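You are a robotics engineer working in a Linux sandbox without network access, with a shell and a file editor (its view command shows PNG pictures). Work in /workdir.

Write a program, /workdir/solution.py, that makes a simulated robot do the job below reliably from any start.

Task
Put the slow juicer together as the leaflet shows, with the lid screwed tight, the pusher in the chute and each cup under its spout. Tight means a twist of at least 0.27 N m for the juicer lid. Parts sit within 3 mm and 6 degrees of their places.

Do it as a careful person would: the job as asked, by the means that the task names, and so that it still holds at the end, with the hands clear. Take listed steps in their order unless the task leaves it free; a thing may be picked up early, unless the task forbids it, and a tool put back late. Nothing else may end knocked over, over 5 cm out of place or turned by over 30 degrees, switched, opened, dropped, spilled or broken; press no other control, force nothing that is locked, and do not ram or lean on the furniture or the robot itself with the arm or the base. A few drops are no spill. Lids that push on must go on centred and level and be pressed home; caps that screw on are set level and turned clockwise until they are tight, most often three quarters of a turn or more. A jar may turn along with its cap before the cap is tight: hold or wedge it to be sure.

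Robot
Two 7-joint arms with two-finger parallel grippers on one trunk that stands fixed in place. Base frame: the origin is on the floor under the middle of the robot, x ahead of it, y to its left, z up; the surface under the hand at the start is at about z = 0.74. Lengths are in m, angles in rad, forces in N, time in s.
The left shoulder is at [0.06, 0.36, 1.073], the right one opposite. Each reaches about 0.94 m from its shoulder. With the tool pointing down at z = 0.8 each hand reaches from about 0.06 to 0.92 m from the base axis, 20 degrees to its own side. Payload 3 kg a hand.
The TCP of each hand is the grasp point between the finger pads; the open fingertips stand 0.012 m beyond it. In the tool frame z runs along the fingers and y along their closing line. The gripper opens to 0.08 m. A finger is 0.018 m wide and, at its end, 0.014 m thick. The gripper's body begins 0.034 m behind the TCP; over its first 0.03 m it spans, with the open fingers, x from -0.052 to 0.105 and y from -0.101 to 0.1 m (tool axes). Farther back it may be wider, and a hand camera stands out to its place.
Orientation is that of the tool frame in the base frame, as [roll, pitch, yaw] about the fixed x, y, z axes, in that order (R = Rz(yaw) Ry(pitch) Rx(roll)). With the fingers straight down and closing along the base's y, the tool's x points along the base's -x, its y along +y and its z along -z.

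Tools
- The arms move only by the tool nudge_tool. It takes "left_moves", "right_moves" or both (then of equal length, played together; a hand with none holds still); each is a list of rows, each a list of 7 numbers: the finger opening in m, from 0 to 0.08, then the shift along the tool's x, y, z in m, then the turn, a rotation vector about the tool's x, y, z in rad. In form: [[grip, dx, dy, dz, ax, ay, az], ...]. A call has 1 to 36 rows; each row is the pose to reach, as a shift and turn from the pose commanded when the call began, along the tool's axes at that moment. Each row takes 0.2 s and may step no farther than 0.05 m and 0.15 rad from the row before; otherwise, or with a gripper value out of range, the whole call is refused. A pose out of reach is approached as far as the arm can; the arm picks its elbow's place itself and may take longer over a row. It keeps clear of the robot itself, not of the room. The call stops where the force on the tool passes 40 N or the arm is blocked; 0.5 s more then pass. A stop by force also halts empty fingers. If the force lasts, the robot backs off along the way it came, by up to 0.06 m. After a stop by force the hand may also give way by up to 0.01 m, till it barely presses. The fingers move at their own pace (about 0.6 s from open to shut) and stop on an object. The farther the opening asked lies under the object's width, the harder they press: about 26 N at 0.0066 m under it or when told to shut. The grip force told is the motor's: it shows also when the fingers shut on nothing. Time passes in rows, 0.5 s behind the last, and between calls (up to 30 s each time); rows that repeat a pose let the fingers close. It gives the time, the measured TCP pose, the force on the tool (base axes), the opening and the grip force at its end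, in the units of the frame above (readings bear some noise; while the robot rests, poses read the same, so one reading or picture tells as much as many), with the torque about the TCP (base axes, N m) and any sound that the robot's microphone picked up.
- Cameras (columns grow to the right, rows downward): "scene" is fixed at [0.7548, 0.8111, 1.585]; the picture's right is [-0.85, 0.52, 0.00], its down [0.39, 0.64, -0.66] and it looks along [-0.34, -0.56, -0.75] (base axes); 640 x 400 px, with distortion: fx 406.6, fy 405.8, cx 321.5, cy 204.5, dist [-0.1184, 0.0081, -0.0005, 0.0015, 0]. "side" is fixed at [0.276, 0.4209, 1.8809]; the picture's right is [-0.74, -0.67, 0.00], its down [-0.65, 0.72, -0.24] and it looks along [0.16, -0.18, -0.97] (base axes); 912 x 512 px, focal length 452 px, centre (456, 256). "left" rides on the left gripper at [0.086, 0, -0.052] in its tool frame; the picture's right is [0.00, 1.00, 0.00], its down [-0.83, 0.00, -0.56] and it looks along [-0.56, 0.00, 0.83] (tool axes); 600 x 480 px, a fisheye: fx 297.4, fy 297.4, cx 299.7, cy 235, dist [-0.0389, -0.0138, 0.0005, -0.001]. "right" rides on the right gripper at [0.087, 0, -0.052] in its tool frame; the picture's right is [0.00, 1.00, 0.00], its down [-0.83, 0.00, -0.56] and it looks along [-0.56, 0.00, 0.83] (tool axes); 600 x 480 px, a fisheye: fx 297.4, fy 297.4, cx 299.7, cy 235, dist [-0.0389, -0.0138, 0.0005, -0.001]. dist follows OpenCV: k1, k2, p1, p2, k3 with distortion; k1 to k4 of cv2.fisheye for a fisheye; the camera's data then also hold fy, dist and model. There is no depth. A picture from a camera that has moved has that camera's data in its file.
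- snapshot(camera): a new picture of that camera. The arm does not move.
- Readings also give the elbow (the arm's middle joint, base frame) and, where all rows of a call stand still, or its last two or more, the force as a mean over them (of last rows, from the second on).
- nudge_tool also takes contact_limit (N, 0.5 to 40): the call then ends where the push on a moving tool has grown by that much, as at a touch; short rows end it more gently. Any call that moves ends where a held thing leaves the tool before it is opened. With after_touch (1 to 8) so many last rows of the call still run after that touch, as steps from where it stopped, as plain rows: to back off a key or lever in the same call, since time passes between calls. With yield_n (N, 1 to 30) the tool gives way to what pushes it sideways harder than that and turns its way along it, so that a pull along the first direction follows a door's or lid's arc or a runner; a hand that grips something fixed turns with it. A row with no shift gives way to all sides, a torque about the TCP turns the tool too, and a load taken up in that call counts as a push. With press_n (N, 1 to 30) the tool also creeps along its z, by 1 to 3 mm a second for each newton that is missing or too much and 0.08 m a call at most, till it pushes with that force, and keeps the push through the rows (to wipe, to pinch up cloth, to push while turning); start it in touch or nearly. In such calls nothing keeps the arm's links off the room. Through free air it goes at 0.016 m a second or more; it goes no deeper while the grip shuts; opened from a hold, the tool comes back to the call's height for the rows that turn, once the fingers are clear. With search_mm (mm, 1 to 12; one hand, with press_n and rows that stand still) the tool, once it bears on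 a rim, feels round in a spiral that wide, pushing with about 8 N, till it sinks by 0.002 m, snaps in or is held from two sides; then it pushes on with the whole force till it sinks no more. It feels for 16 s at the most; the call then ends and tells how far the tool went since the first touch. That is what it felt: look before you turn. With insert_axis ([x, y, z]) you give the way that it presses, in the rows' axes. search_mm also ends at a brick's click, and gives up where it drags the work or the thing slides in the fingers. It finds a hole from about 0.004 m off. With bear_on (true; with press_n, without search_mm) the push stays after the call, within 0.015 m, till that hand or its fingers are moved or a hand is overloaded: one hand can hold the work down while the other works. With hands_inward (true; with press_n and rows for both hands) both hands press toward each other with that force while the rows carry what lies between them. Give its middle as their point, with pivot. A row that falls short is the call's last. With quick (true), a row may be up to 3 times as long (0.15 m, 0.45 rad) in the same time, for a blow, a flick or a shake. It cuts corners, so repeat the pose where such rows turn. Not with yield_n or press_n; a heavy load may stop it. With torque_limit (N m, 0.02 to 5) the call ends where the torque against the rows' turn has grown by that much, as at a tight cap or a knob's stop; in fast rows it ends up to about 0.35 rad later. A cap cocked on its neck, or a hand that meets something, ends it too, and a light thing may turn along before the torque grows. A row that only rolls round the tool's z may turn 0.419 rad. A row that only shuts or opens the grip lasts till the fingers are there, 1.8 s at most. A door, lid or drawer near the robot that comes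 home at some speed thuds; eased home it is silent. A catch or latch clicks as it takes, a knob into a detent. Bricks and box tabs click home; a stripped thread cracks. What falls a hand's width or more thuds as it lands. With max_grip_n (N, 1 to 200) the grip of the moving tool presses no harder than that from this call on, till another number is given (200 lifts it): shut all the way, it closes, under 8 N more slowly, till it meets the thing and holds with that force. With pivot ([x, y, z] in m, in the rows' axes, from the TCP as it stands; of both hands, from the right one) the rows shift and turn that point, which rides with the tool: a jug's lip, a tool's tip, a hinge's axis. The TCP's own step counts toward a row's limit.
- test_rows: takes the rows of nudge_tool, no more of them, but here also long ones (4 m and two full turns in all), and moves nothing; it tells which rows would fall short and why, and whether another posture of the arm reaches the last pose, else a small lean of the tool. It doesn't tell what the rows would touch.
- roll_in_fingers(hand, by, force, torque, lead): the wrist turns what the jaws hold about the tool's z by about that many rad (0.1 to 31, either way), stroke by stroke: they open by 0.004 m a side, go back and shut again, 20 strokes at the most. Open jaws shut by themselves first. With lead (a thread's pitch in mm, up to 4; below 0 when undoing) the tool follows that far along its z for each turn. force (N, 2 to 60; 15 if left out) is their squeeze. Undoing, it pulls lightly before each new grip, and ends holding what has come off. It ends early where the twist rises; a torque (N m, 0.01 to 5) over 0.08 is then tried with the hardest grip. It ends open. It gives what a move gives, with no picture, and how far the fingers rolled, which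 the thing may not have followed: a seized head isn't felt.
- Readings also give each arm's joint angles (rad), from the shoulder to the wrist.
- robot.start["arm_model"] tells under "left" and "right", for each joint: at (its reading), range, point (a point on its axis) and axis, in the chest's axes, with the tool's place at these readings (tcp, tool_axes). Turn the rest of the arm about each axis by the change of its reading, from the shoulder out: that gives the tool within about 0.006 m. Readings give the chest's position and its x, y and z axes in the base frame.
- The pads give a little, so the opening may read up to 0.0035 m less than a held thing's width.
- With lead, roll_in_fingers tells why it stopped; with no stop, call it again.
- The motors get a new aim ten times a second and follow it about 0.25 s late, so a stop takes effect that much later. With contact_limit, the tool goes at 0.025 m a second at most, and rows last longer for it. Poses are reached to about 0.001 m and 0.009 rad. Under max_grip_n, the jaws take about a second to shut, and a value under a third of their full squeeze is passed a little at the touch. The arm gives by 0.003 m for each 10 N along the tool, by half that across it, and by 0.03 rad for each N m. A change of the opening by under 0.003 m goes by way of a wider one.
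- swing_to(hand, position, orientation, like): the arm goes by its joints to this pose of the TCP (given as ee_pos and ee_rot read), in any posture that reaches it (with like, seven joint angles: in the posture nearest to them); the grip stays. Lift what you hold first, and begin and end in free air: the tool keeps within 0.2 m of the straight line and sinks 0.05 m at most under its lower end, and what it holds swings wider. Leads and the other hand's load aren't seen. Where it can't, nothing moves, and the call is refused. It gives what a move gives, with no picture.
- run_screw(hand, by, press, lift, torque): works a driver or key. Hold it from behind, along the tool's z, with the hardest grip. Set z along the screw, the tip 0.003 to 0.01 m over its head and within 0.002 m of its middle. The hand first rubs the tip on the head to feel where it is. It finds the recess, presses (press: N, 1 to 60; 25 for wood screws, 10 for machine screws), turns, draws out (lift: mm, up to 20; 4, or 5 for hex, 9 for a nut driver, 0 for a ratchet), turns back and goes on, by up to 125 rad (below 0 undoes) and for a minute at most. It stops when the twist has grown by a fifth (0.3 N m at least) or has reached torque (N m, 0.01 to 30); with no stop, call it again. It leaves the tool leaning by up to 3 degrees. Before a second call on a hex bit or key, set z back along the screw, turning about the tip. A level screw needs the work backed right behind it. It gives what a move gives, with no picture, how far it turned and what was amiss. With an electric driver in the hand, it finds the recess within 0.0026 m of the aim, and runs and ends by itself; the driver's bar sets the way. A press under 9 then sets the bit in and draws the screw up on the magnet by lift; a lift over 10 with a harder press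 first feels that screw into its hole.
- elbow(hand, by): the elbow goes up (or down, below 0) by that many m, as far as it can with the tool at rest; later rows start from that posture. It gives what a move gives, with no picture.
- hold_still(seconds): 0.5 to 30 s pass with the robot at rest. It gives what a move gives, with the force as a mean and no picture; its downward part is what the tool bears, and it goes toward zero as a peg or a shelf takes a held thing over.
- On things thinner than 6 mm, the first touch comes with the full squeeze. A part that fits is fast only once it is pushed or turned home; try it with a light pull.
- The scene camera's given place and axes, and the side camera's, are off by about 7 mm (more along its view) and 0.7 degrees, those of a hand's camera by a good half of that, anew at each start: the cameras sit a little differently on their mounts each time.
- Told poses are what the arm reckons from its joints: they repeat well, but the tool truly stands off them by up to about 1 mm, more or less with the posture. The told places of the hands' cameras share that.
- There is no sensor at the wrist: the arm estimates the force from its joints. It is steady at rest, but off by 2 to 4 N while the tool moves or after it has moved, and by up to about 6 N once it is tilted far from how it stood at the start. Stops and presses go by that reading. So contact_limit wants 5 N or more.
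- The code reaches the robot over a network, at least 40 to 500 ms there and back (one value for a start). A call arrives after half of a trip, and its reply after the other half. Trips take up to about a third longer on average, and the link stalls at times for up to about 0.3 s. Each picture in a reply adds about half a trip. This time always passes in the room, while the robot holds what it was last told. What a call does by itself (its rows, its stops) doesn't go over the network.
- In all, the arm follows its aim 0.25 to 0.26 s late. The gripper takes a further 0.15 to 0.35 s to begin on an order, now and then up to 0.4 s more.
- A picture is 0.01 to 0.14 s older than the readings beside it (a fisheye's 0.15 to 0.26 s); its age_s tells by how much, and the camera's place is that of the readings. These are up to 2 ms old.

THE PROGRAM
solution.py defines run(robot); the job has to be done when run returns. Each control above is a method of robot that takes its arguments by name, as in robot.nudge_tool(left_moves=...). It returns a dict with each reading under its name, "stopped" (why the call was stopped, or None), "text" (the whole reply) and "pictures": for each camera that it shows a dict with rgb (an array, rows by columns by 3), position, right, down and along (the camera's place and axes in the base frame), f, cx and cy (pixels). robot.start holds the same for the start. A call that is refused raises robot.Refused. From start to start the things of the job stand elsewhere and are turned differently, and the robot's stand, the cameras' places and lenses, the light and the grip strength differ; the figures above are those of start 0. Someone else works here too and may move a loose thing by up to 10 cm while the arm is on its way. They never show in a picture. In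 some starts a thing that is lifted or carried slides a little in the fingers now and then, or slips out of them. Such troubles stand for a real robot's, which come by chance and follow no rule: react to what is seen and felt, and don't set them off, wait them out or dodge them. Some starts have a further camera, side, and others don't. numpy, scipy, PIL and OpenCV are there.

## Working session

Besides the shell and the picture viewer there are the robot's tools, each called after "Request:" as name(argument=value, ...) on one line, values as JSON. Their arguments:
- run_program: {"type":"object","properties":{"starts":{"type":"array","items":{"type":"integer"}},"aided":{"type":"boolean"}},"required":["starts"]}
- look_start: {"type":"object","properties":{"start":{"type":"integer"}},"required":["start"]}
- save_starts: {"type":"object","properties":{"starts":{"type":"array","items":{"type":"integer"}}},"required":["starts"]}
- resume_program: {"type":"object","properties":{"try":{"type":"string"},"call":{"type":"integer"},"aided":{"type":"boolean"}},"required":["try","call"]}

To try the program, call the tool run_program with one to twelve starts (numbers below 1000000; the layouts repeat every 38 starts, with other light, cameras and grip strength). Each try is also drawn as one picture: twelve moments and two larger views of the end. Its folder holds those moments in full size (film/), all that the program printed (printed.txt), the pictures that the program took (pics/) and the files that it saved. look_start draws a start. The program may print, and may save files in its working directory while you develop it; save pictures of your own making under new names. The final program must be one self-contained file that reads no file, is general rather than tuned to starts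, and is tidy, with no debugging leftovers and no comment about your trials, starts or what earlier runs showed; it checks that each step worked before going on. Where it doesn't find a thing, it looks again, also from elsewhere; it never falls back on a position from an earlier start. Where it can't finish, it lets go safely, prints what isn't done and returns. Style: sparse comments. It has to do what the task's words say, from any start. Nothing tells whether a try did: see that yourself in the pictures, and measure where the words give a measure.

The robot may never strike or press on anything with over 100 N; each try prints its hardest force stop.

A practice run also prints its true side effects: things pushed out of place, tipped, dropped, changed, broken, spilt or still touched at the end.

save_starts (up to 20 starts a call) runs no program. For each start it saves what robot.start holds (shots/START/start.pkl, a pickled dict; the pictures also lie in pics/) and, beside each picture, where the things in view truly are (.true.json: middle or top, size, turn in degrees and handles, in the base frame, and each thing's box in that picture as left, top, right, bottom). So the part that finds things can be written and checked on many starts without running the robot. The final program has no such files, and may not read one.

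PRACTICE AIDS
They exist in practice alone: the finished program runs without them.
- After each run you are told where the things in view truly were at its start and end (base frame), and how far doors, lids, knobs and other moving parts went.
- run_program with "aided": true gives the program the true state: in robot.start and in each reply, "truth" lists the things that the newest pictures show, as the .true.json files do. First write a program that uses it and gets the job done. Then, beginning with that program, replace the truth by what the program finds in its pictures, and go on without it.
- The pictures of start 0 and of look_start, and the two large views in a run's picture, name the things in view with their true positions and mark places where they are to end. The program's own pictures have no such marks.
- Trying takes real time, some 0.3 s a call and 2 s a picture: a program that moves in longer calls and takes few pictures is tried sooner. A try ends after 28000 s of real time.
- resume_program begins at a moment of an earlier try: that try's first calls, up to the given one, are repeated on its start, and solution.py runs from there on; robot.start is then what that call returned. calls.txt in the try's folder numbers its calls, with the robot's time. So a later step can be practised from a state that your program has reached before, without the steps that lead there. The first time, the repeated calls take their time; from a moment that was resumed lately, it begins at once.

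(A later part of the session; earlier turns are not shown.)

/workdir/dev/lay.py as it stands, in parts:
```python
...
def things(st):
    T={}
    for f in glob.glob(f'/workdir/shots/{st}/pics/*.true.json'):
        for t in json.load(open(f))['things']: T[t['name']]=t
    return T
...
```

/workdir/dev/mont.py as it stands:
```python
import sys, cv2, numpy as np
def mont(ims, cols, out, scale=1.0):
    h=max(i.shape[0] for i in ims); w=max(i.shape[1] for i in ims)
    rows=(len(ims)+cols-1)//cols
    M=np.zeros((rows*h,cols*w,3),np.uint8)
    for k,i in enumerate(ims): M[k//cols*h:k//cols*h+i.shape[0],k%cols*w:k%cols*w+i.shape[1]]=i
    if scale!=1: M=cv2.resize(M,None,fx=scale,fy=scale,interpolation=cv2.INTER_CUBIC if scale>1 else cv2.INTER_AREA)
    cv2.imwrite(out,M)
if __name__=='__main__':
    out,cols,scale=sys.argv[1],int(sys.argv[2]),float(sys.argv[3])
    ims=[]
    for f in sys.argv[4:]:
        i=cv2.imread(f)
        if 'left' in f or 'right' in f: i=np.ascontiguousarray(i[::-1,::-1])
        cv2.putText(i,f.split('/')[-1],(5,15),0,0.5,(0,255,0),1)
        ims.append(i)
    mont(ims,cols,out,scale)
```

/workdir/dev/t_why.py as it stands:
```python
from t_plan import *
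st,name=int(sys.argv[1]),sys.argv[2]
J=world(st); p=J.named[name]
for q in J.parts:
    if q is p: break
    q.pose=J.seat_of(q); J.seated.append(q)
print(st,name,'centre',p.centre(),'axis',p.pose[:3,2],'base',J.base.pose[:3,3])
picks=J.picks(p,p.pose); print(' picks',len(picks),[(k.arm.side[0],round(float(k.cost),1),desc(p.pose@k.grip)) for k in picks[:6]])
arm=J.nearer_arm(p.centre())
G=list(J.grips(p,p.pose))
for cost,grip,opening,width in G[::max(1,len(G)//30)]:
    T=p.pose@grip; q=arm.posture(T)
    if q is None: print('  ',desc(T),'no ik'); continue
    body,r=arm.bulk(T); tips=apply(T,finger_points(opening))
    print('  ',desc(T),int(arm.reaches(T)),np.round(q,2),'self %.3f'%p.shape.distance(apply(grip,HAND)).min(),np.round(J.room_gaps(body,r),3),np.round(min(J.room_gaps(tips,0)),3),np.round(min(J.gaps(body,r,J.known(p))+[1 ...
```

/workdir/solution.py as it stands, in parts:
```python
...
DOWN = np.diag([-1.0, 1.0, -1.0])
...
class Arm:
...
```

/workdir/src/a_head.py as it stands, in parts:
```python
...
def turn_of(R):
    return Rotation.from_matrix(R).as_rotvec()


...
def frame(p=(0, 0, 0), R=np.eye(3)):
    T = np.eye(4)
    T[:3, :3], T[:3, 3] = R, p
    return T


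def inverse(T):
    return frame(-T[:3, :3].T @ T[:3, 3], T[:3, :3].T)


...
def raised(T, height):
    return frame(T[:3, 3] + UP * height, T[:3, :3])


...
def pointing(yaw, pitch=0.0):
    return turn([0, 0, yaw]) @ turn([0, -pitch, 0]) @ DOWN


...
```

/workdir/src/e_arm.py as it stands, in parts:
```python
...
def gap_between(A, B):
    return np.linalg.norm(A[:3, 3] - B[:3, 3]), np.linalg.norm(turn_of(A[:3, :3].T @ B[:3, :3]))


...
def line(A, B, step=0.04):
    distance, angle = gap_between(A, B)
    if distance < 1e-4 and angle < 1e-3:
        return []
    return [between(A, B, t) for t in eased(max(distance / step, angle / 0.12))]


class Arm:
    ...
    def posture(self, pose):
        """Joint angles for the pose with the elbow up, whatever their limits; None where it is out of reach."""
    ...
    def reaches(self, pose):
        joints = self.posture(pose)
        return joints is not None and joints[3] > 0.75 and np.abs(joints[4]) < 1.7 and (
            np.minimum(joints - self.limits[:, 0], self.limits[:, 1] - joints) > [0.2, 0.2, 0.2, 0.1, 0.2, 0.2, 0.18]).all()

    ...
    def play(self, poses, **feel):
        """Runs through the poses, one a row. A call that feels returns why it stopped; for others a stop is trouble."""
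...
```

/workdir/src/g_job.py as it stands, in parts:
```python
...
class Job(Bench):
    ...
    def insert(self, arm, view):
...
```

```bash
cd /workdir && export OMP_NUM_THREADS=1 OPENBLAS_NUM_THREADS=1 && (timeout 550 python3 dev/t_plan.py 0 1 2 3 4 5 6 7 8 9 > /tmp/p1.txt 2>&1 & timeout 550 python3 dev/t_plan.py 10 11 12 13 14 15 16 17 18 19 > /tmp/p2.txt 2>&1; wait); cat /tmp/p1.txt /tmp/p2.txt
```

```text
0: juice l 0.5  -53/ 0  | pulp  r 0.3    4/16  | bowl l -0.6  -54/ 0  | seal r 2.5  -26/ 0  | cage l -0.7    0/ 0  | sieve l -0.4  -49/ 0  | auger r -0.6   57/ 0  | lid r -0.1   63/ 0  | pushe r 0.4   -1/10  | 11s
1: juice l 0.7  -37/ 0  | pulp  r 0.3    8/ 0  | bowl l -0.5  -47/ 0  | seal r 2.8   30/ 0  | cage l -0.7  -28/11  | sieve l -0.2  -89/ 0  | auger r 0.5   63/ 3 RELAY | auger r 0.1   36/ 0  | lid r -0.2   45/ 0  | pushe r -0.8   32/ 0  | 15s
2: juice l 0.8 -127/ 0  | pulp  r 0.2   36/ 0  | bowl l -0.5   -1/ 0  | seal r 2.4  173/ 0  | cage l -0.6  -35/ 0  | sieve l -0.3  -76/ 0  | auger r 0.5   63/ 3 RELAY | auger r 0.1   36/ 0  | lid r -0.1   57/ 0  | pushe r -0.6   33/ 0  | 15s
3: juice l 0.9 -112/ 0  | pulp  r 1.9   -4/ 7  | bowl l -0.3  -75/ 0  | seal r 3.6   76/ 0  | cage l -0.6    2/11  | sieve l -0.1   -1/15  | auger r 0.7   63/ 3 RELAY | auger r 0.1   36/ 0  | lid r -0.2   57/ 0  | pushe r -0.4   49/ 0  | 14s
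4: juice r 0.5   14/ 0  | pulp  r -0.2   23/ 0  | bowl l -0.4   22/ 0  | seal r 2.9  106/ 0  | cage l 0.6   69/19  | sieve l 0.0  -49/ 0  | auger r 0.3  -37/10 RELAY | auger r 0.1   36/ 0  | lid r -0.0   77/ 0  | pushe r 0.7    9/10  | 13s
5: juice r 1.4   24/10  | pulp  r 0.5  103/ 0  | bowl l -0.6  -45/ 0  | seal r 2.3   62/ 0  | cage l -0.7   -7/ 0  | sieve l -0.3  -65/ 0  | auger r -0.8   37/ 0  | lid r -0.5   69/ 7  | pushe r -0.2   72/ 0  | 12s
6: juice r 0.6   44/ 0  | pulp  r 1.0   63/ 0  | bowl l -0.5  -75/ 0  | seal r 2.7    7/ 0  | cage l -0.6  -31/12  | sieve l -0.2  -64/ 0  | auger r -0.8   30/ 0  | lid r -0.1   65/ 0  | pushe r 0.2   38/25 RELAY | pushe r 0.1   36/ 0  | 19s
7: juice l 0.9 -107/ 0  | pulp  l 1.5 -111/ 0  | bowl l -0.2 -102/ 0  | seal r 2.3   -5/ 0  | cage l -0.7  -60/ 0  | sieve l -0.2  -96/ 0  | auger r 0.2  143/ 0  | lid r -0.2   64/ 0  | pushe r -0.9   16/ 0  | 17s
8: juice r 0.5   45/ 0  | pulp  r 0.7   81/ 0  | bowl l -0.6  -19/ 0  | seal r 3.0 -104/26  | cage l -0.3  -70/ 0  | sieve l 0.1 -101/ 0  | auger r 1.3  154/ 0  | lid r -0.2   46/ 0  | pushe r -0.7   81/ 0  | 17s
9: juice r 0.4   41/ 0  | pulp  r 0.8   70/ 0  | bowl l -0.2    9/ 0  | seal r 3.7  -37/ 0  | cage l 0.5  -19/10  | sieve l -0.1  -97/ 0  | auger r 1.0   63/14 RELAY | auger r 0.2   36/ 0  | lid r -0.1   67/ 0  | pushe r -0.7   76/ 0  | 19s
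10: juice r 0.4   46/ 0  | pulp  l 1.6  -51/ 0  | bowl l -0.5   22/ 0  | **NONE** seal | cage l 0.5  -22/10  | sieve r -0.0   80/ 0  | auger r -0.8   29/ 0  | lid r -0.2   57/ 0  | pushe r 0.3  -26/10  | 9s
11: juice r 1.0   -4/ 0  | pulp  r 0.0   40/ 0  | bowl l -0.5    9/11  | seal r 3.9   36/ 0  | cage l -0.4  -35/ 0  | sieve l -0.1  -58/ 0  | auger r -0.8   42/ 0  | lid r -0.3   56/ 0  | pushe r -0.2   96/ 0  | 13s
12: juice r 1.0   -8/10  | pulp  r 0.7   44/ 0  | bowl l -0.3   20/ 0  | seal r 1.8 -110/ 0  | cage l -0.6  -64/ 0  | sieve l -0.4  -46/ 0  | auger r -0.2   41/ 0  | lid r -0.2   60/ 0  | pushe r -0.8   36/ 0  | 12s
13: juice l 1.2 -142/ 0  | pulp  r 0.2   26/ 0  | bowl l -0.4    2/ 0  | **NONE** seal | cage l -0.6  -48/ 0  | sieve l -0.2  -80/ 0  | auger r -0.7   25/ 0  | lid r -0.2   56/ 0  | pushe r 1.4  -36/21  | 11s
14: juice r 0.7   67/ 0  | pulp  r -0.1   46/16  | bowl l -0.3 -125/ 0  | seal r 4.0   83/ 0  | cage l -0.6  -33/ 9  | sieve l -0.4  -54/ 0  | auger r -0.1   56/ 0  | lid r -0.3   47/ 0  | pushe r -0.3   42/ 0  | 11s
15: juice l 1.1 -151/ 0  | pulp  r -0.2   79/ 0  | bowl l -0.6  -20/ 0  | seal r 5.7   69/21 RELAY | seal r 2.5   54/ 0  | cage l -0.7  -51/ 0  | sieve l -0.4  -42/ 0  | auger r -0.6   77/ 0  | lid r 0.4   30/ 0  | pushe r -0.6   55/ 0  | 13s
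16: juice r 1.9   10/21  | pulp  r 0.6   68/ 0  | bowl l -0.5 -107/ 0  | seal r 4.9   67/17 RELAY | seal r 2.7   90/ 0  | cage l 1.8   -9/21  | sieve l 0.1  -28/ 0  | auger r 1.5  -21/21 RELAY | auger r 0.1   36/ 0  | lid r -0.1   76/ 0  | pushe r -0.6   51/ 0  | 17s
17: juice r 0.2   18/ 0  | pulp  r 0.1   69/ 0  | bowl l -0.3 -132/ 0  | seal r 1.6   55/ 0  | cage l -0.7  -13/ 0  | sieve r 0.2   17/ 0  | auger r 0.0  139/ 0  | lid r -0.1   61/ 0  | pushe r 0.5   -3/10  | 17s
18: juice r 0.6   26/ 0  | pulp  r -0.2   52/ 0  | bowl l -0.4    8/ 0  | seal r 1.7   71/ 0  | cage l -0.6  -69/ 0  | sieve l -0.4  -62/ 0  | auger r 0.1  135/ 0  | lid r -0.3   44/ 8  | pushe r -0.6   33/ 0  | 13s
19: juice l 1.0  -94/ 0  | pulp  r -0.0   24/ 0  | bowl l -0.3  -35/ 0  | seal r 3.3   76/ 0  | cage l -0.4  -78/ 0  | sieve l 0.1 -156/ 0  | auger r -0.7   19/ 0  | lid r -0.6    7/ 7  | **NONE** pusher | 11s
```

```bash
cd /workdir && export OMP_NUM_THREADS=1; python3 dev/t_why.py 10 seal | cut -c1-170 | head -20; python3 dev/t_why.py 13 seal | cut -c1-170| head -20; python3 dev/t_why.py 19 pusher | cut -c1-170| head -20; python3 - <<'E'
import sys; sys.path.insert(0,'/workdir/dev')
from lay import things
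for st in range(20): print(st,{k:v for k,v in things(st).get('shaft seal',{}).items() if k not in('box','name')})
print(things(19).get('pusher'))
E
```

```text
10 seal centre [ 0.28  -0.29   0.751] axis [-0.454 -0.     0.891] base [0.465 0.    0.74 ]
 picks 0 []
     56/27 0 [-1.16 -1.63  2.28  3.1  -0.43 -1.4   1.01] self 0.038 [0.001 0.262 0.383 0.044] -0.009 0.042
    110/27 0 [-1.16 -1.63  2.28  3.1  -0.43 -1.4   0.06] self 0.038 [-0.002  0.262  0.383  0.044] -0.01 0.042
    164/27 0 [-1.16 -1.63  2.28  3.1  -0.43 -1.4  -0.88] self 0.038 [0.024 0.262 0.383 0.044] -0.0 0.042
   -142/27 0 [-1.16 -1.63  2.28  3.1  -0.43 -1.4  -1.82] self 0.038 [0.009 0.261 0.383 0.044] -0.006 0.042
    -88/27 0 [-1.16 -1.63  2.28  3.1  -0.43 -1.4  -2.76] self 0.038 [-0.002  0.261  0.383  0.044] -0.01 0.042
    -34/27 0 [-1.16 -1.63  2.28  3.1  -0.43 -1.4  -3.71] self 0.038 [0.012 0.261 0.383 0.044] -0.005 0.042
     20/27 0 [-1.16 -1.63  2.28  3.1  -0.43 -1.4   1.64] self 0.038 [0.01  0.261 0.383 0.044] -0.002 0.042
     76/31 0 [ 0.35  0.98 -0.04  3.12 -0.03 -1.5  -0.99] self 0.037 [-0.005  0.281  0.247  0.041] -0.01 0.042
    130/22 0 [ 0.29  0.73 -0.02  3.17 -0.06 -1.14 -1.96] self 0.037 [0.008 0.288 0.277 0.041] -0.006 0.04
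   -178/17 0 [ 0.53  0.55 -0.04  3.19  0.16 -0.86 -2.8 ] self 0.037 [0.042 0.301 0.332 0.043] 0.002 0.034
   -126/23 0 [ 0.13  0.19  0.16  2.95 -2.41  0.41 -1.4 ] self 0.037 [0.007 0.302 0.327 0.041] -0.006 0.042
    -72/32 0 [ 0.37  0.18  0.06  3.01 -2.42  0.6  -2.16] self 0.037 [-0.005  0.326  0.354  0.041] -0.009 0.042
    -17/37 0 [ 0.44  0.18  0.02  3.06 -2.65  0.74 -2.86] self 0.037 [-0.01   0.3    0.376  0.041] 0.001 0.04
     40/36 0 [ 0.39  1.07  0.04  3.08  0.15 -1.62 -0.34] self 0.037 [-0.004  0.292  0.245  0.041] -0.005 0.041
     90/29 0 [ 0.31  0.18  0.08  2.99 -2.39  0.53  1.22] self 0.037 [-0.005  0.306  0.343  0.041] -0.009 0.039
    145/36 0 [ 0.44  0.18  0.03  3.05 -2.56  0.7   0.52] self 0.037 [0.007 0.308 0.371 0.041] -0.004 0.04
   -159/37 0 [ 0.47  1.08  0.05  3.07  0.26 -1.62 -3.09] self 0.037 [0.016 0.292 0.256 0.041] -0.001 0.04
   -104/31 0 [ 0.35  0.98 -0.04  3.12 -0.03 -1.5   2.15] self 0.037 [-0.005  0.281  0.247  0.041] -0.01 0.042
13 seal centre [ 0.329 -0.349  0.754] axis [-0.73   0.051  0.682] base [ 0.515 -0.05   0.74 ]
 picks 0 []
    145/47 0 [ 0.17  1.16 -0.    2.95  0.17 -1.78 -2.4 ] self 0.038 [-0.012  0.297  0.269  0.044] -0.008 0.036
   -161/47 0 [ 0.17  1.16 -0.    2.95  0.17 -1.78 -3.34] self 0.038 [-0.003  0.292  0.269  0.044] -0.005 0.036
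   -107/47 0 [ 0.17  1.16 -0.    2.95  0.17 -1.77  2.  ] self 0.038 [-0.038  0.331  0.269  0.044] -0.017 0.036
    -53/47 0 [ 0.17  1.16 -0.    2.95  0.18 -1.77  1.05] self 0.038 [-0.027  0.312  0.269  0.044] -0.014 0.036
      1/47 0 [ 0.17  1.16 -0.    2.95  0.18 -1.77  0.11] self 0.038 [-0.031  0.295  0.269  0.044] 0.003 0.036
     55/47 0 [ 0.17  1.16 -0.    2.95  0.18 -1.78 -0.83] self 0.038 [-0.033  0.3    0.269  0.044] -0.016 0.036
    109/47 0 [ 0.17  1.16 -0.    2.95  0.17 -1.78 -1.77] self 0.038 [-0.036  0.292  0.269  0.044] -0.017 0.036
    164/37 0 [ 0.08  0.97  0.    3.04  0.05 -1.51 -2.8 ] self 0.037 [0.016 0.289 0.281 0.042] -0.0 0.04
   -146/40 0 [ 0.33  0.98  0.01  3.03  0.37 -1.48 -3.56] self 0.037 [-0.015  0.306  0.296  0.042] -0.011 0.04
    -93/49 0 [ 0.4   0.27 -0.09  3.04 -2.61  0.98 -1.68] self 0.037 [-0.04   0.357  0.415  0.042] -0.017 0.037
    -37/56 0 [ 0.89  0.41 -0.38  3.07 -2.62  1.15 -2.32] self 0.037 [-0.042  0.303  0.439  0.042] -0.007 0.036
     21/57 0 [ 0.06  1.32  0.01  2.85  0.05 -2.02 -0.31] self 0.037 [-0.046  0.288  0.261  0.042] -0.004 0.034
     77/50 0 [-0.05  1.22 -0.02  2.92 -0.18 -1.86 -1.37] self 0.037 [-0.041  0.279  0.262  0.042] -0.017 0.036
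    130/41 0 [-0.06  1.05  0.01  3.01 -0.13 -1.62 -2.3 ] self 0.037 [-0.021  0.295  0.273  0.042] -0.013 0.038
   -179/57 0 [ 0.07  1.33  0.04  2.84  0.14 -2.02 -3.12] self 0.037 [-0.009  0.294  0.261  0.044] 0.005 0.034
   -121/53 0 [-0.02  1.26 -0.02  2.89 -0.13 -1.93  2.11] self 0.037 [-0.037  0.305  0.261  0.042] -0.015 0.035
    -67/44 0 [-0.09  1.1  -0.    2.99 -0.18 -1.69  1.13] self 0.037 [-0.031  0.293  0.269  0.042] -0.015 0.037
    -16/37 0 [ 0.08  0.97  0.    3.04  0.05 -1.51  0.34] self 0.037 [-0.009  0.289  0.281  0.042] -0.0 0.04
19 pusher centre [ 0.275 -0.47   0.774] axis [0. 0. 1.] base [ 0.465 -0.1    0.74 ]
 picks 0 []
     -2/ 0 0 [-0.47 -0.05 -0.    3.18  0.    0.01 -0.44] self 0.029 [0.093 0.221 0.322 0.082] 0.042 0.042
     52/ 0 0 [-0.47 -0.05 -0.    3.18  0.    0.01 -1.38] self 0.029 [0.093 0.23  0.322 0.082] 0.04 0.107
    106/ 0 0 [-0.47 -0.05 -0.    3.18  0.    0.01 -2.32] self 0.029 [0.093 0.216 0.322 0.082] 0.04 0.042
    160/ 0 0 [-0.47 -0.05 -0.    3.18  0.    0.01 -3.27] self 0.029 [0.093 0.218 0.322 0.082] 0.041 0.042
   -146/ 0 0 [-0.47 -0.05 -0.    3.18  0.    0.01  2.07] self 0.029 [0.093 0.223 0.322 0.082] 0.04 0.042
    -92/ 0 0 [-0.47 -0.05 -0.    3.18  0.    0.01  1.13] self 0.029 [0.093 0.262 0.322 0.082] 0.04 0.042
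    -38/ 0 0 [-0.47 -0.05 -0.    3.18  0.    0.01  0.19] self 0.029 [0.093 0.226 0.322 0.082] 0.04 0.042
     16/10 no ik
     70/10 0 [-0.2  -0.06 -0.13  3.09  1.    0.2  -2.54] self 0.029 [0.09  0.206 0.336 0.079] 0.04 0.107
    124/10 0 [-0.39 -0.07 -0.05  3.09  0.3   0.29 -2.91] self 0.029 [0.09  0.216 0.299 0.079] 0.04 0.042
    178/10 0 [-0.54 -0.07  0.05  3.08 -0.26  0.3  -3.34] self 0.029 [0.09  0.22  0.281 0.079] 0.043 0.042
   -128/10 0 [-0.74 -0.06  0.13  3.09 -0.95  0.21 -3.72] self 0.029 [0.09  0.246 0.297 0.079] 0.04 0.042
    -74/10 no ik
    -20/10 0 [-0.52  0.05 -0.02  3.25 -0.1  -0.34 -0.09] self 0.029 [0.09  0.221 0.361 0.083] 0.044 0.042
     34/10 0 [-0.68 -0.07  0.13  3.09 -0.69  0.25 -0.47] self 0.029 [0.09  0.228 0.288 0.079] 0.04 0.042
     88/10 0 [-0.76 -0.02  0.04  3.04 -1.51  0.14 -0.75] self 0.029 [0.09  0.226 0.321 0.079] 0.04 0.042
    142/10 0 [-0.4   0.05  0.03  3.25  0.16 -0.33 -3.01] self 0.029 [0.09  0.231 0.354 0.079] 0.042 0.042
   -164/10 no ik
0 {'centre': [0.597, -0.292, 0.756], 'size': [0.032, 0.032, 0.01], 'yaw': -62.0, 'tilt': 0, 'foot_top_z': [0.751, 0.761]}
1 {'centre': [0.49, -0.149, 0.745], 'size': [0.032, 0.032, 0.01], 'yaw': 120.0, 'tilt': 0, 'foot_top_z': [0.74, 0.75]}
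2 {'centre': [0.77, -0.415, 0.745], 'size': [0.032, 0.032, 0.01], 'yaw': -43.0, 'tilt': 0, 'foot_top_z': [0.74, 0.75]}
3 {'centre': [0.625, -0.298, 0.756], 'size': [0.032, 0.032, 0.01], 'yaw': 166.0, 'tilt': 0, 'foot_top_z': [0.751, 0.761]}
4 {'centre': [0.58, -0.354, 0.756], 'size': [0.032, 0.032, 0.01], 'yaw': 124.0, 'tilt': 0, 'foot_top_z': [0.751, 0.761]}
5 {'centre': [0.422, -0.275, 0.756], 'size': [0.032, 0.032, 0.01], 'yaw': 62.0, 'tilt': 0, 'foot_top_z': [0.751, 0.761]}
6 {'centre': [0.847, -0.309, 0.745], 'size': [0.032, 0.032, 0.01], 'yaw': 151.0, 'tilt': 0, 'foot_top_z': [0.74, 0.75]}
7 {'centre': [0.609, -0.456, 0.756], 'size': [0.032, 0.032, 0.01], 'yaw': -23.0, 'tilt': 0, 'foot_top_z': [0.751, 0.761]}
8 {'centre': [0.637, -0.524, 0.751], 'size': [0.032, 0.032, 0.01], 'yaw': -122.0, 'tilt': 26, 'foot_top_z': [0.737, 0.764]}
9 {'centre': [0.527, -0.405, 0.756], 'size': [0.032, 0.032, 0.01], 'yaw': 89.0, 'tilt': 0, 'foot_top_z': [0.751, 0.761]}
10 {'centre': [0.28, -0.29, 0.751], 'size': [0.032, 0.032, 0.01], 'yaw': 56.0, 'tilt': 27, 'foot_top_z': [0.737, 0.766]}
11 {'centre': [0.423, -0.027, 0.745], 'size': [0.032, 0.032, 0.01], 'yaw': -108.0, 'tilt': 0, 'foot_top_z': [0.74, 0.75]}
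12 {'centre': [0.613, -0.516, 0.745], 'size': [0.032, 0.032, 0.01], 'yaw': 124.0, 'tilt': 0, 'foot_top_z': [0.74, 0.75]}
13 {'centre': [0.329, -0.349, 0.754], 'size': [0.032, 0.032, 0.01], 'yaw': 145.0, 'tilt': 47, 'foot_top_z': [0.735, 0.772]}
14 {'centre': [0.65, -0.226, 0.756], 'size': [0.032, 0.032, 0.01], 'yaw': 65.0, 'tilt': 0, 'foot_top_z': [0.751, 0.761]}
15 {'centre': [0.853, -0.16, 0.745], 'size': [0.032, 0.032, 0.01], 'yaw': -75.0, 'tilt': 0, 'foot_top_z': [0.74, 0.75]}
16 {'centre': [0.426, -0.427, 0.753], 'size': [0.032, 0.032, 0.01], 'yaw': -133.0, 'tilt': 35, 'foot_top_z': [0.736, 0.769]}
17 {'centre': [0.589, -0.594, 0.745], 'size': [0.032, 0.032, 0.01], 'yaw': -89.0, 'tilt': 0, 'foot_top_z': [0.74, 0.75]}
18 {'centre': [0.606, -0.55, 0.745], 'size': [0.032, 0.032, 0.01], 'yaw': 143.0, 'tilt': 0, 'foot_top_z': [0.74, 0.75]}
19 {'centre': [0.345, -0.581, 0.745], 'size': [0.032, 0.032, 0.01], 'yaw': 94.0, 'tilt': 0, 'foot_top_z': [0.74, 0.75]}
{'name': 'pusher', 'centre': [0.275, -0.47, 0.774], 'size': [0.048, 0.048, 0.068], 'yaw': -2.0, 'tilt': 0, 'foot_top_z': [0.74, 0.808], 'box': [38, -6, 98, 53]}
```

```bash
cd /workdir && cp solution.py dev/old_solution.py && cat > dev/e7.py <<'E'

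def run(robot):
    log = open('log.txt', 'w')
    arm = Arm(robot, 'right')
    def row(T):
        s = inverse(arm.pose) @ T
        return [0.08, *s[:3, 3].tolist(), *turn_of(s[:3, :3]).tolist()]
    arm.play(line(arm.pose, frame([0.45, -0.4, 1.0], DOWN)))
    for p in ((0.275, -0.47, 0.80), (0.28, -0.29, 0.755), (0.329, -0.349, 0.76), (0.25, -0.36, 0.76), (0.25, -0.36, 0.83)):
        for yaw, pitch in ((0, 0), (0, -0.2), (0, -0.4), (0, -0.6), (0, 0.4), (1.57, 0), (1.57, 0.4), (1.57, -0.4)):
            T = frame(p, pointing(yaw, pitch))
            r = robot.test_rows(right_moves=[row(raised(T, 0.15)), row(T)])
            q = arm.posture(T)
            print(p, yaw, pitch, None if q is None else np.round(q, 2), arm.reaches(T), '|', r['text'].replace('\n', ' ')[:400], file=log)
    print(list(r), file=log)
    for p in ((0.36, -0.36, 0.87), (0.32, -0.36, 0.87), (0.29, -0.36, 0.87), (0.275, -0.47, 0.87), (0.25, -0.36, 0.87), (0.28, -0.29, 0.87), (0.45, -0.36, 0.87)):
        for yaw, pitch in ((0, 0), (0, -0.3), (0, 0), (0, 0.3), (0, 0)):
            T = frame(p, pointing(yaw, pitch))
            try:
                arm.play(line(arm.pose, T))
            except Trouble as t:
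                print(t, file=log)
            q = arm.posture(T)
            print(p, pitch, np.round(gap_between(arm.pose, T), 3), np.round(arm.joints, 2), None if q is None else np.round(q, 2), file=log)
    log.close()
E
cat src/[a-e]_*.py dev/e7.py > solution.py; python3 - <<'E'
import sys; sys.path.insert(0,'/workdir/dev')
from lay import things
for st in (0,6,15):
  print(st,[(n,t['centre']) for n,t in things(st).items() if t['centre'][0]<0.55])
E
```

```text
0 [('juice cup', [0.412, 0.205, 0.779]), ('pulp cup', [0.461, -0.335, 0.784]), ('wiper cage', [0.397, 0.506, 0.782]), ('sieve basket', [0.401, 0.344, 0.789]), ('pusher', [0.365, -0.332, 0.774]), ('juicer lid', [0.544, -0.14, 0.804]), ('juicer lid board', [0.519, -0.182, 0.745]), ('juicer basket board', [0.518, 0.414, 0.745])]
6 [('juice cup', [0.492, -0.394, 0.779]), ('pulp cup', [0.504, -0.025, 0.779]), ('sieve basket', [0.476, 0.185, 0.778])]
15 [('pulp cup', [0.497, -0.361, 0.779]), ('wiper cage', [0.533, 0.504, 0.782]), ('sieve basket', [0.499, 0.367, 0.789]), ('pusher', [0.465, -0.258, 0.785]), ('juicer lid', [0.457, 0.077, 0.793])]
```

Request:
run_program(starts=[6], aided=true)

```text
start 6: the program ran to its end; ended at 70 s after 76 calls; force stops 0; side effects: none; picture: runs/008_start6/film.png
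truly, at the start (base frame, m): juice cup middle [0.492, -0.394, 0.779], turned -10.0 degrees; pulp cup middle [0.504, -0.025, 0.779], turned -63.0 degrees; juicer bowl middle [0.801, 0.42, 0.777], turned -111.0 degrees; shaft seal middle [0.847, -0.309, 0.745], turned 151.0 degrees; wiper cage middle [0.553, 0.488, 0.78], turned 41.0 degrees; sieve basket middle [0.476, 0.185, 0.778], turned 26.0 degrees; auger middle [0.714, -0.415, 0.782], turned -6.0 degrees; pusher middle [0.625, -0.423, 0.762], turned -166.0 degrees; juicer lid middle [0.645, -0.168, 0.804], turned -151.0 degrees; juicer lid board middle [0.636, -0.234, 0.745], turned -90.0 degrees; slow juicer base middle [0.665, 0.05, 0.808], turned -90.0 degrees; juicer basket board middle [0.663, 0.355, 0.745], turned -96.0 degrees
truly, at the end (base frame, m): juice cup middle [0.492, -0.394, 0.779], turned -10.0 degrees; pulp cup middle [0.504, -0.025, 0.779], turned -63.0 degrees; juicer bowl middle [0.801, 0.42, 0.777], turned -111.0 degrees; shaft seal middle [0.847, -0.309, 0.745], turned 151.0 degrees; wiper cage middle [0.553, 0.488, 0.78], turned 41.0 degrees; sieve basket middle [0.476, 0.185, 0.778], turned 26.0 degrees; auger middle [0.714, -0.415, 0.782], turned -6.0 degrees; pusher middle [0.625, -0.423, 0.762], turned -166.0 degrees; juicer lid middle [0.645, -0.168, 0.804], turned -151.0 degrees; juicer lid board middle [0.636, -0.234, 0.745], turned -90.0 degrees; slow juicer base middle [0.665, 0.05, 0.808], turned -90.0 degrees; juicer basket board middle [0.663, 0.355, 0.745], turned -96.0 degrees
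```

```bash
cd /workdir && cut -c1-330 runs/008_start6/log.txt
```

```text
(0.275, -0.47, 0.8) 0 0 [-0.47 -0.03 -0.    3.18  0.   -0.01 -0.47] False | right hand would fall short: row 2 (row 2: joint 2, 4 at its end (1 is at the shoulder); short by 0.141 m and 0.0 rad; another posture of the arm reaches the last pose)
(0.275, -0.47, 0.8) 0 -0.2 [-0.54 -0.04  0.03  3.07 -0.32  0.3  -0.19] False | every row is in reach
(0.275, -0.47, 0.8) 0 -0.4 [-0.43  0.01 -0.    2.95 -0.31  0.57 -0.14] False | every row is in reach
(0.275, -0.47, 0.8) 0 -0.6 [-0.35  0.11 -0.02  2.82 -0.28  0.8  -0.11] True | every row is in reach
(0.275, -0.47, 0.8) 0 0.4 [ 1.19 -0.95 -1.92  3.2   0.7  -0.9  -1.6 ] False | right hand would fall short: row 1, 2 (row 1: the arm would meet the robot's body; short by 0.08 m and 0.175 rad; another posture of the arm reaches the last pose)
(0.275, -0.47, 0.8) 1.57 0 [-0.47 -0.03 -0.    3.18  0.   -0.01 -2.04] False | right hand would fall short: row 2 (row 2: joint 2, 4 at its end (1 is at the shoulder); short by 0.141 m and 0.0 rad; another posture of the arm reaches the last pose)
(0.275, -0.47, 0.8) 1.57 0.4 [-0.52 -0.01 -0.02  2.99  0.78  0.5  -2.86] False | every row is in reach
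(0.275, -0.47, 0.8) 1.57 -0.4 [-0.56 -0.02  0.03  3.02 -1.75  0.35 -0.37] False | right hand would fall short: row 1, 2 (row 1: the arm would meet the robot's body; short by 0.027 m and 0.227 rad; another posture of the arm reaches the last pose)
(0.28, -0.29, 0.755) 0 0 [ 0.31  0.28 -0.    3.13  0.   -0.27  0.31] False | right hand would fall short: row 1, 2 (row 1: the arm would meet the robot's body; short by 0.036 m and 0.0 rad; another posture of the arm reaches the last pose)
(0.28, -0.29, 0.755) 0 -0.2 [0.05 0.21 0.23 3.05 0.08 0.08 0.19] False | every row is in reach
(0.28, -0.29, 0.755) 0 -0.4 [0.19 0.22 0.09 2.93 0.24 0.39 0.05] True | every row is in reach
(0.28, -0.29, 0.755) 0 -0.6 [0.19 0.28 0.05 2.8  0.2  0.66 0.05] True | every row is in reach
(0.28, -0.29, 0.755) 0 0.4 [ 0.56  0.73 -0.03  3.15  0.2  -1.1   0.41] False | right hand would fall short: row 1, 2 (row 1: joint 4 at its end (1 is at the shoulder); short by 0.098 m and 0.175 rad; another posture of the arm reaches the last pose)
(0.28, -0.29, 0.755) 1.57 0 [ 0.31  0.28 -0.    3.13  0.   -0.27 -1.26] False | right hand would fall short: row 1, 2 (row 1: the arm would meet the robot's body; short by 0.035 m and 0.244 rad; another posture of the arm reaches the last pose)
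(0.28, -0.29, 0.755) 1.57 0.4 [ 0.32  0.22 -0.02  2.93  1.88  0.4  -3.14] False | right hand would fall short: row 1, 2 (row 1: joint 2, 4 at its end (1 is at the shoulder); short by 0.055 m and 0.384 rad; another posture of the arm reaches the last pose)
(0.28, -0.29, 0.755) 1.57 -0.4 [ 0.45  0.22 -0.14  2.93 -1.24  0.37 -0.02] True | every row is in reach
(0.329, -0.349, 0.76) 0 0 [ 0.04  0.25 -0.    3.05  0.   -0.15  0.04] False | every row is in reach
(0.329, -0.349, 0.76) 0 -0.2 [0.03 0.21 0.02 2.95 0.03 0.19 0.01] False | every row is in reach
(0.329, -0.349, 0.76) 0 -0.4 [0.03 0.24 0.01 2.82 0.03 0.48 0.01] True | every row is in reach
(0.329, -0.349, 0.76) 0 -0.6 [0.02 0.31 0.01 2.68 0.02 0.75 0.01] True | every row is in reach
(0.329, -0.349, 0.76) 0 0.4 [ 0.06  0.62  0.01  3.11  0.03 -0.98  0.04] False | right hand would fall short: row 1, 2 (row 1: joint 4 at its end (1 is at the shoulder); short by 0.05 m and 0.14 rad; another posture of the arm reaches the last pose)
(0.329, -0.349, 0.76) 1.57 0 [ 0.04  0.25 -0.    3.04  0.   -0.15 -1.53] False | every row is in reach
(0.329, -0.349, 0.76) 1.57 0.4 [-0.08  0.22  0.11  2.86  1.46  0.38 -2.98] True | every row is in reach
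(0.329, -0.349, 0.76) 1.57 -0.4 [ 0.17  0.22 -0.12  2.86 -1.37  0.38 -0.16] True | every row is in reach
(0.25, -0.36, 0.76) 0 0 [-0.    0.27 -0.    3.24  0.   -0.37 -0.  ] False | right hand would fall short: row 1, 2 (row 1: the arm would meet the robot's body; short by 0.074 m and 0.0 rad; no clear posture reaches the last pose from here; it does with the tool turned by [-0.192, 0.192, 0.0] rad about the base axes)
(0.25, -0.36, 0.76) 0 -0.2 [-0.    0.15 -0.    3.16 -0.    0.03  0.  ] False | right hand would fall short: row 1, 2 (row 1: joint 2, 4 at its end (1 is at the shoulder); short by 0.021 m and 0.017 rad; another posture of the arm reaches the last pose)
(0.25, -0.36, 0.76) 0 -0.4 [-0.    0.15 -0.    3.05 -0.    0.34  0.  ] False | every row is in reach
(0.25, -0.36, 0.76) 0 -0.6 [-0.    0.22 -0.    2.92 -0.    0.61 -0.  ] True | every row is in reach
(0.25, -0.36, 0.76) 0 0.4 [-0.    0.92 -0.    3.2  -0.   -1.38 -0.  ] False | right hand would fall short: row 1, 2 (row 1: the arm would meet the robot's body; short by 0.117 m and 0.209 rad; no clear posture reaches the last pose from here)
(0.25, -0.36, 0.76) 1.57 0 [-0.    0.27 -0.    3.24  0.   -0.37 -1.57] False | right hand would fall short: row 1, 2 (row 1: joint 2, 4 at its end (1 is at the shoulder); short by 0.062 m and 0.419 rad; no clear posture reaches the last pose from here; it does with the tool turned by [0.0, 0.262, 0.0] rad about the base axes)
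(0.25, -0.36, 0.76) 1.57 0.4 [-0.02  0.16  0.01  3.02  1.66  0.4  -3.25] False | right hand would fall short: row 1, 2 (row 1: joint 2, 4 at its end (1 is at the shoulder); short by 0.063 m and 0.436 rad; no clear posture reaches the last pose from here; it does with the tool turned by [0.0, 0.244, 0.105] rad about the base axes
(0.25, -0.36, 0.76) 1.57 -0.4 [ 0.01  0.16 -0.01  3.02 -1.67  0.4   0.1 ] False | right hand would fall short: row 1, 2 (row 1: the arm would meet the robot's body; short by 0.052 m and 0.384 rad; no clear posture reaches the last pose from here; it does with the tool turned by [-0.192, 0.175, -0.07] rad about the base axes)
(0.25, -0.36, 0.83) 0 0 [-0.   -0.45 -0.    3.37  0.    0.22 -0.  ] False | right hand would fall short: row 1, 2 (row 1: joint 2, 4 at its end (1 is at the shoulder); short by 0.032 m and 0.0 rad; another posture of the arm reaches the last pose)
(0.25, -0.36, 0.83) 0 -0.2 [-0.   -0.38  0.    3.24 -0.    0.48 -0.  ] False | right hand would fall short: row 1, 2 (row 1: the arm would meet the robot's body; short by 0.009 m and 0.0 rad; another posture of the arm reaches the last pose)
(0.25, -0.36, 0.83) 0 -0.4 [-0.   -0.25  0.    3.1  -0.    0.69 -0.  ] False | every row is in reach
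(0.25, -0.36, 0.83) 0 -0.6 [-0.   -0.11  0.    2.97 -0.    0.88 -0.  ] False | every row is in reach
(0.25, -0.36, 0.83) 0 0.4 [-0.    0.28 -0.    3.43 -0.   -0.97 -0.  ] False | right hand would fall short: row 1, 2 (row 1: the arm would meet the robot's body; short by 0.095 m and 0.175 rad; no clear posture reaches the last pose from here; it does with the tool turned by [0.0, 0.262, 0.0] rad about the base axes)
(0.25, -0.36, 0.83) 1.57 0 [-0.   -0.45 -0.    3.37  0.    0.22 -1.57] False | right hand would fall short: row 1, 2 (row 1: joint 2, 4 at its end (1 is at the shoulder); short by 0.032 m and 0.227 rad; another posture of the arm reaches the last pose)
(0.25, -0.36, 0.83) 1.57 0.4 [ 0.14 -0.41 -0.36  3.28  0.67  0.41 -2.4 ] False | right hand would fall short: row 1, 2 (row 1: the arm would meet the robot's body; short by 0.033 m and 0.262 rad; another posture of the arm reaches the last pose)
(0.25, -0.36, 0.83) 1.57 -0.4 [-0.14 -0.41  0.36  3.28 -0.67  0.41 -0.75] False | right hand would fall short: row 1, 2 (row 1: the arm would meet the robot's body; short by 0.023 m and 0.175 rad; another posture of the arm reaches the last pose)
['stopped', 'text', 'right hand would fall short', 'truth', 'pictures']
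(0.36, -0.36, 0.87) 0 [0.001 0.001] [ 0.25 -0.3  -0.33  3.03 -0.24  0.4   0.16] [-0.   -0.29 -0.    3.04  0.    0.39 -0.  ]
(0.36, -0.36, 0.87) -0.3 [0.001 0.003] [ 0.33 -0.18 -0.35  2.84 -0.09  0.77  0.07] [-0.   -0.17 -0.    2.84 -0.    0.77 -0.  ]
(0.36, -0.36, 0.87) 0 [0.    0.006] [ 0.25 -0.3  -0.33  3.03 -0.24  0.41  0.16] [-0.   -0.29 -0.    3.04  0.    0.39 -0.  ]
the right arm was held up: out of reach
(0.36, -0.36, 0.87) 0.3 [0.001 0.185] [ 0.71 -0.44 -1.02  3.03 -1.    0.41  0.66] [ 0.   -0.28 -0.    3.21  0.   -0.09 -0.  ]
(0.36, -0.36, 0.87) 0 [0.001 0.006] [ 0.81 -0.46 -1.06  2.99 -0.83  0.55  0.55] [-0.   -0.29 -0.    3.04  0.    0.39 -0.  ]
the right arm was held up: out of reach
(0.32, -0.36, 0.87) 0 [0.018 0.002] [ 0.79 -0.59 -1.1   3.03 -0.97  0.65  0.63] [-0.   -0.44 -0.    3.16  0.    0.42 -0.  ]
the right arm was held up: stopped in row 3 (right hand): the arm was blocked (forearm on something outside); the commanded pose is now the measured one
(0.32, -0.36, 0.87) -0.3 [0.016 0.256] [ 0.78 -0.56 -1.06  3.02 -0.88  0.66  0.58] [-0.   -0.28  0.    2.96 -0.    0.77 -0.  ]
the right arm was held up: stopped in row 3 (right hand): the arm was blocked (forearm on something outside); the commanded pose is now the measured one
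(0.32, -0.36, 0.87) 0 [0.013 0.043] [ 0.79 -0.59 -1.1   3.03 -0.92  0.69  0.61] [-0.   -0.44 -0.    3.16  0.    0.42 -0.  ]
the right arm was held up: stopped in row 2 (right hand): the arm was blocked (forearm on something outside); the commanded pose is now the measured one
(0.32, -0.36, 0.87) 0.3 [0.013 0.34 ] [ 0.8  -0.6  -1.1   3.03 -0.94  0.69  0.62] [-0.   -0.43 -0.    3.33  0.   -0.06 -0.  ]
the right arm was held up: stopped in row 2 (right hand): the arm was blocked; the commanded pose is now the measured one
(0.32, -0.36, 0.87) 0 [0.012 0.046] [ 0.79 -0.6  -1.1   3.03 -0.94  0.7   0.62] [-0.   -0.44 -0.    3.16  0.    0.42 -0.  ]
the right arm was held up: stopped in row 2 (right hand): the arm was blocked (forearm on something outside); the commanded pose is now the measured one
(0.29, -0.36, 0.87) 0 [0.039 0.051] [ 0.79 -0.6  -1.1   3.04 -0.95  0.7   0.62] [-0.   -0.58 -0.    3.26  0.    0.47 -0.  ]
the right arm was held up: stopped in row 3 (right hand): the arm was blocked (forearm on something outside); the commanded pose is now the measured one
(0.29, -0.36, 0.87) -0.3 [0.032 0.217] [ 0.79 -0.6  -1.09  3.04 -0.92  0.74  0.6 ] [-0.   -0.39  0.    3.05 -0.    0.78 -0.  ]
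the right arm was held up: out of reach
(0.29, -0.36, 0.87) 0 [0.031 0.091] [ 0.79 -0.6  -1.09  3.04 -0.92  0.74  0.61] [-0.   -0.58 -0.    3.26  0.    0.47 -0.  ]
the right arm was held up: out of reach
(0.29, -0.36, 0.87) 0.3 [0.031 0.388] [ 0.79 -0.6  -1.09  3.04 -0.92  0.74  0.61] [-0.   -0.64 -0.    3.44  0.    0.04 -0.  ]
the right arm was held up: out of reach
(0.29, -0.36, 0.87) 0 [0.031 0.091] [ 0.79 -0.6  -1.09  3.04 -0.92  0.74  0.61] [-0.   -0.58 -0.    3.26  0.    0.47 -0.  ]
the right arm was held up: stopped in row 2 (right hand): the arm was blocked (forearm on something outside); the commanded pose is now the measured one
(0.275, -0.47, 0.87) 0 [0.113 0.102] [ 0.8  -0.6  -1.1   3.04 -0.94  0.75  0.61] [-0.47 -0.52 -0.    3.22  0.    0.44 -0.47]
the right arm was held up: out of reach
(0.275, -0.47, 0.87) -0.3 [0.111 0.209] [ 0.8  -0.59 -1.11  3.04 -0.96  0.74  0.62] [-0.45 -0.36  0.04  3.03 -0.15  0.75 -0.29]
the right arm was held up: out of reach
(0.275, -0.47, 0.87) 0 [0.111 0.105] [ 0.8  -0.59 -1.11  3.04 -0.96  0.74  0.62] [-0.47 -0.52 -0.    3.22  0.    0.44 -0.47]
the right arm was held up: out of reach
(0.275, -0.47, 0.87) 0.3 [0.111 0.398] [ 0.8  -0.59 -1.11  3.04 -0.96  0.74  0.62] [-0.31 -0.58 -0.25  3.37  0.22  0.08 -0.76]
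the right arm was held up: out of reach
(0.275, -0.47, 0.87) 0 [0.111 0.105] [ 0.8  -0.59 -1.11  3.04 -0.96  0.74  0.62] [-0.47 -0.52 -0.    3.22  0.    0.44 -0.47]
the right arm was held up: out of reach
(0.25, -0.36, 0.87) 0 [0.067 0.105] [ 0.8  -0.59 -1.11  3.04 -0.96  0.74  0.62] [-0.   -0.89 -0.    3.39  0.    0.64 -0.  ]
the right arm was held up: out of reach
(0.25, -0.36, 0.87) -0.3 [0.067 0.209] [ 0.8  -0.59 -1.11  3.04 -0.96  0.74  0.62] [-0.   -0.55  0.    3.17 -0.    0.82 -0.  ]
the right arm was held up: out of reach
(0.25, -0.36, 0.87) 0 [0.067 0.105] [ 0.8  -0.59 -1.11  3.04 -0.96  0.74  0.62] [-0.   -0.89 -0.    3.39  0.    0.64 -0.  ]
the right arm was held up: out of reach
(0.25, -0.36, 0.87) 0.3 [0.067 0.398] [ 0.8  -0.59 -1.11  3.04 -0.96  0.74  0.62] None
the right arm was held up: out of reach
(0.25, -0.36, 0.87) 0 [0.067 0.105] [ 0.8  -0.59 -1.11  3.04 -0.96  0.74  0.62] [-0.   -0.89 -0.    3.39  0.    0.64 -0.  ]
the right arm was held up: out of reach
(0.28, -0.29, 0.87) 0 [0.086 0.105] [ 0.8  -0.59 -1.11  3.04 -0.96  0.74  0.62] [ 0.31 -0.58 -0.    3.25  0.    0.47  0.31]
the right arm was held up: out of reach
(0.28, -0.29, 0.87) -0.3 [0.086 0.209] [ 0.8  -0.59 -1.11  3.04 -0.96  0.74  0.62] [ 0.29 -0.39 -0.03  3.06  0.1   0.77  0.19]
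the right arm was held up: out of reach
(0.28, -0.29, 0.87) 0 [0.086 0.105] [ 0.8  -0.59 -1.11  3.04 -0.96  0.74  0.62] [ 0.31 -0.58 -0.    3.25  0.    0.47  0.31]
the right arm was held up: out of reach
(0.28, -0.29, 0.87) 0.3 [0.086 0.398] [ 0.8  -0.59 -1.11  3.04 -0.96  0.74  0.62] [ 0.22 -0.64  0.16  3.42 -0.14  0.07  0.5 ]
the right arm was held up: out of reach
(0.28, -0.29, 0.87) 0 [0.086 0.105] [ 0.8  -0.59 -1.11  3.04 -0.96  0.74  0.62] [ 0.31 -0.58 -0.    3.25  0.    0.47  0.31]
the right arm was held up: stopped in row 2 (right hand): the arm was blocked; the commanded pose is now the measured one
(0.45, -0.36, 0.87) 0 [0.134 0.105] [ 0.8  -0.59 -1.11  3.04 -0.95  0.74  0.62] [-0.   -0.05 -0.    2.76  0.    0.43 -0.  ]
the right arm was held up: stopped in row 2 (right hand): the arm was blocked; the commanded pose is now the measured one
(0.45, -0.36, 0.87) -0.3 [0.134 0.209] [ 0.8  -0.59 -1.11  3.04 -0.95  0.75  0.62] [-0.    0.06 -0.    2.55 -0.    0.83 -0.  ]
the right arm was held up: stopped in row 2 (right hand): the arm was blocked (forearm on something outside); the commanded pose is now the measured one
(0.45, -0.36, 0.87) 0 [0.132 0.105] [ 0.8  -0.59 -1.11  3.04 -0.95  0.74  0.62] [-0.   -0.05 -0.    2.76  0.    0.43 -0.  ]
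(0.45, -0.36, 0.87) 0.3 [0.001 0.004] [ 1.19 -0.09 -1.41  2.85 -0.95  0.02  0.72] [ 0.   -0.05 -0.    2.93  0.   -0.04 -0.  ]
(0.45, -0.36, 0.87) 0 [0.001 0.005] [ 1.4  -0.31 -1.52  2.72 -0.66  0.53  0.47] [-0.   -0.05 -0.    2.76  0.    0.43 -0.  ]
```

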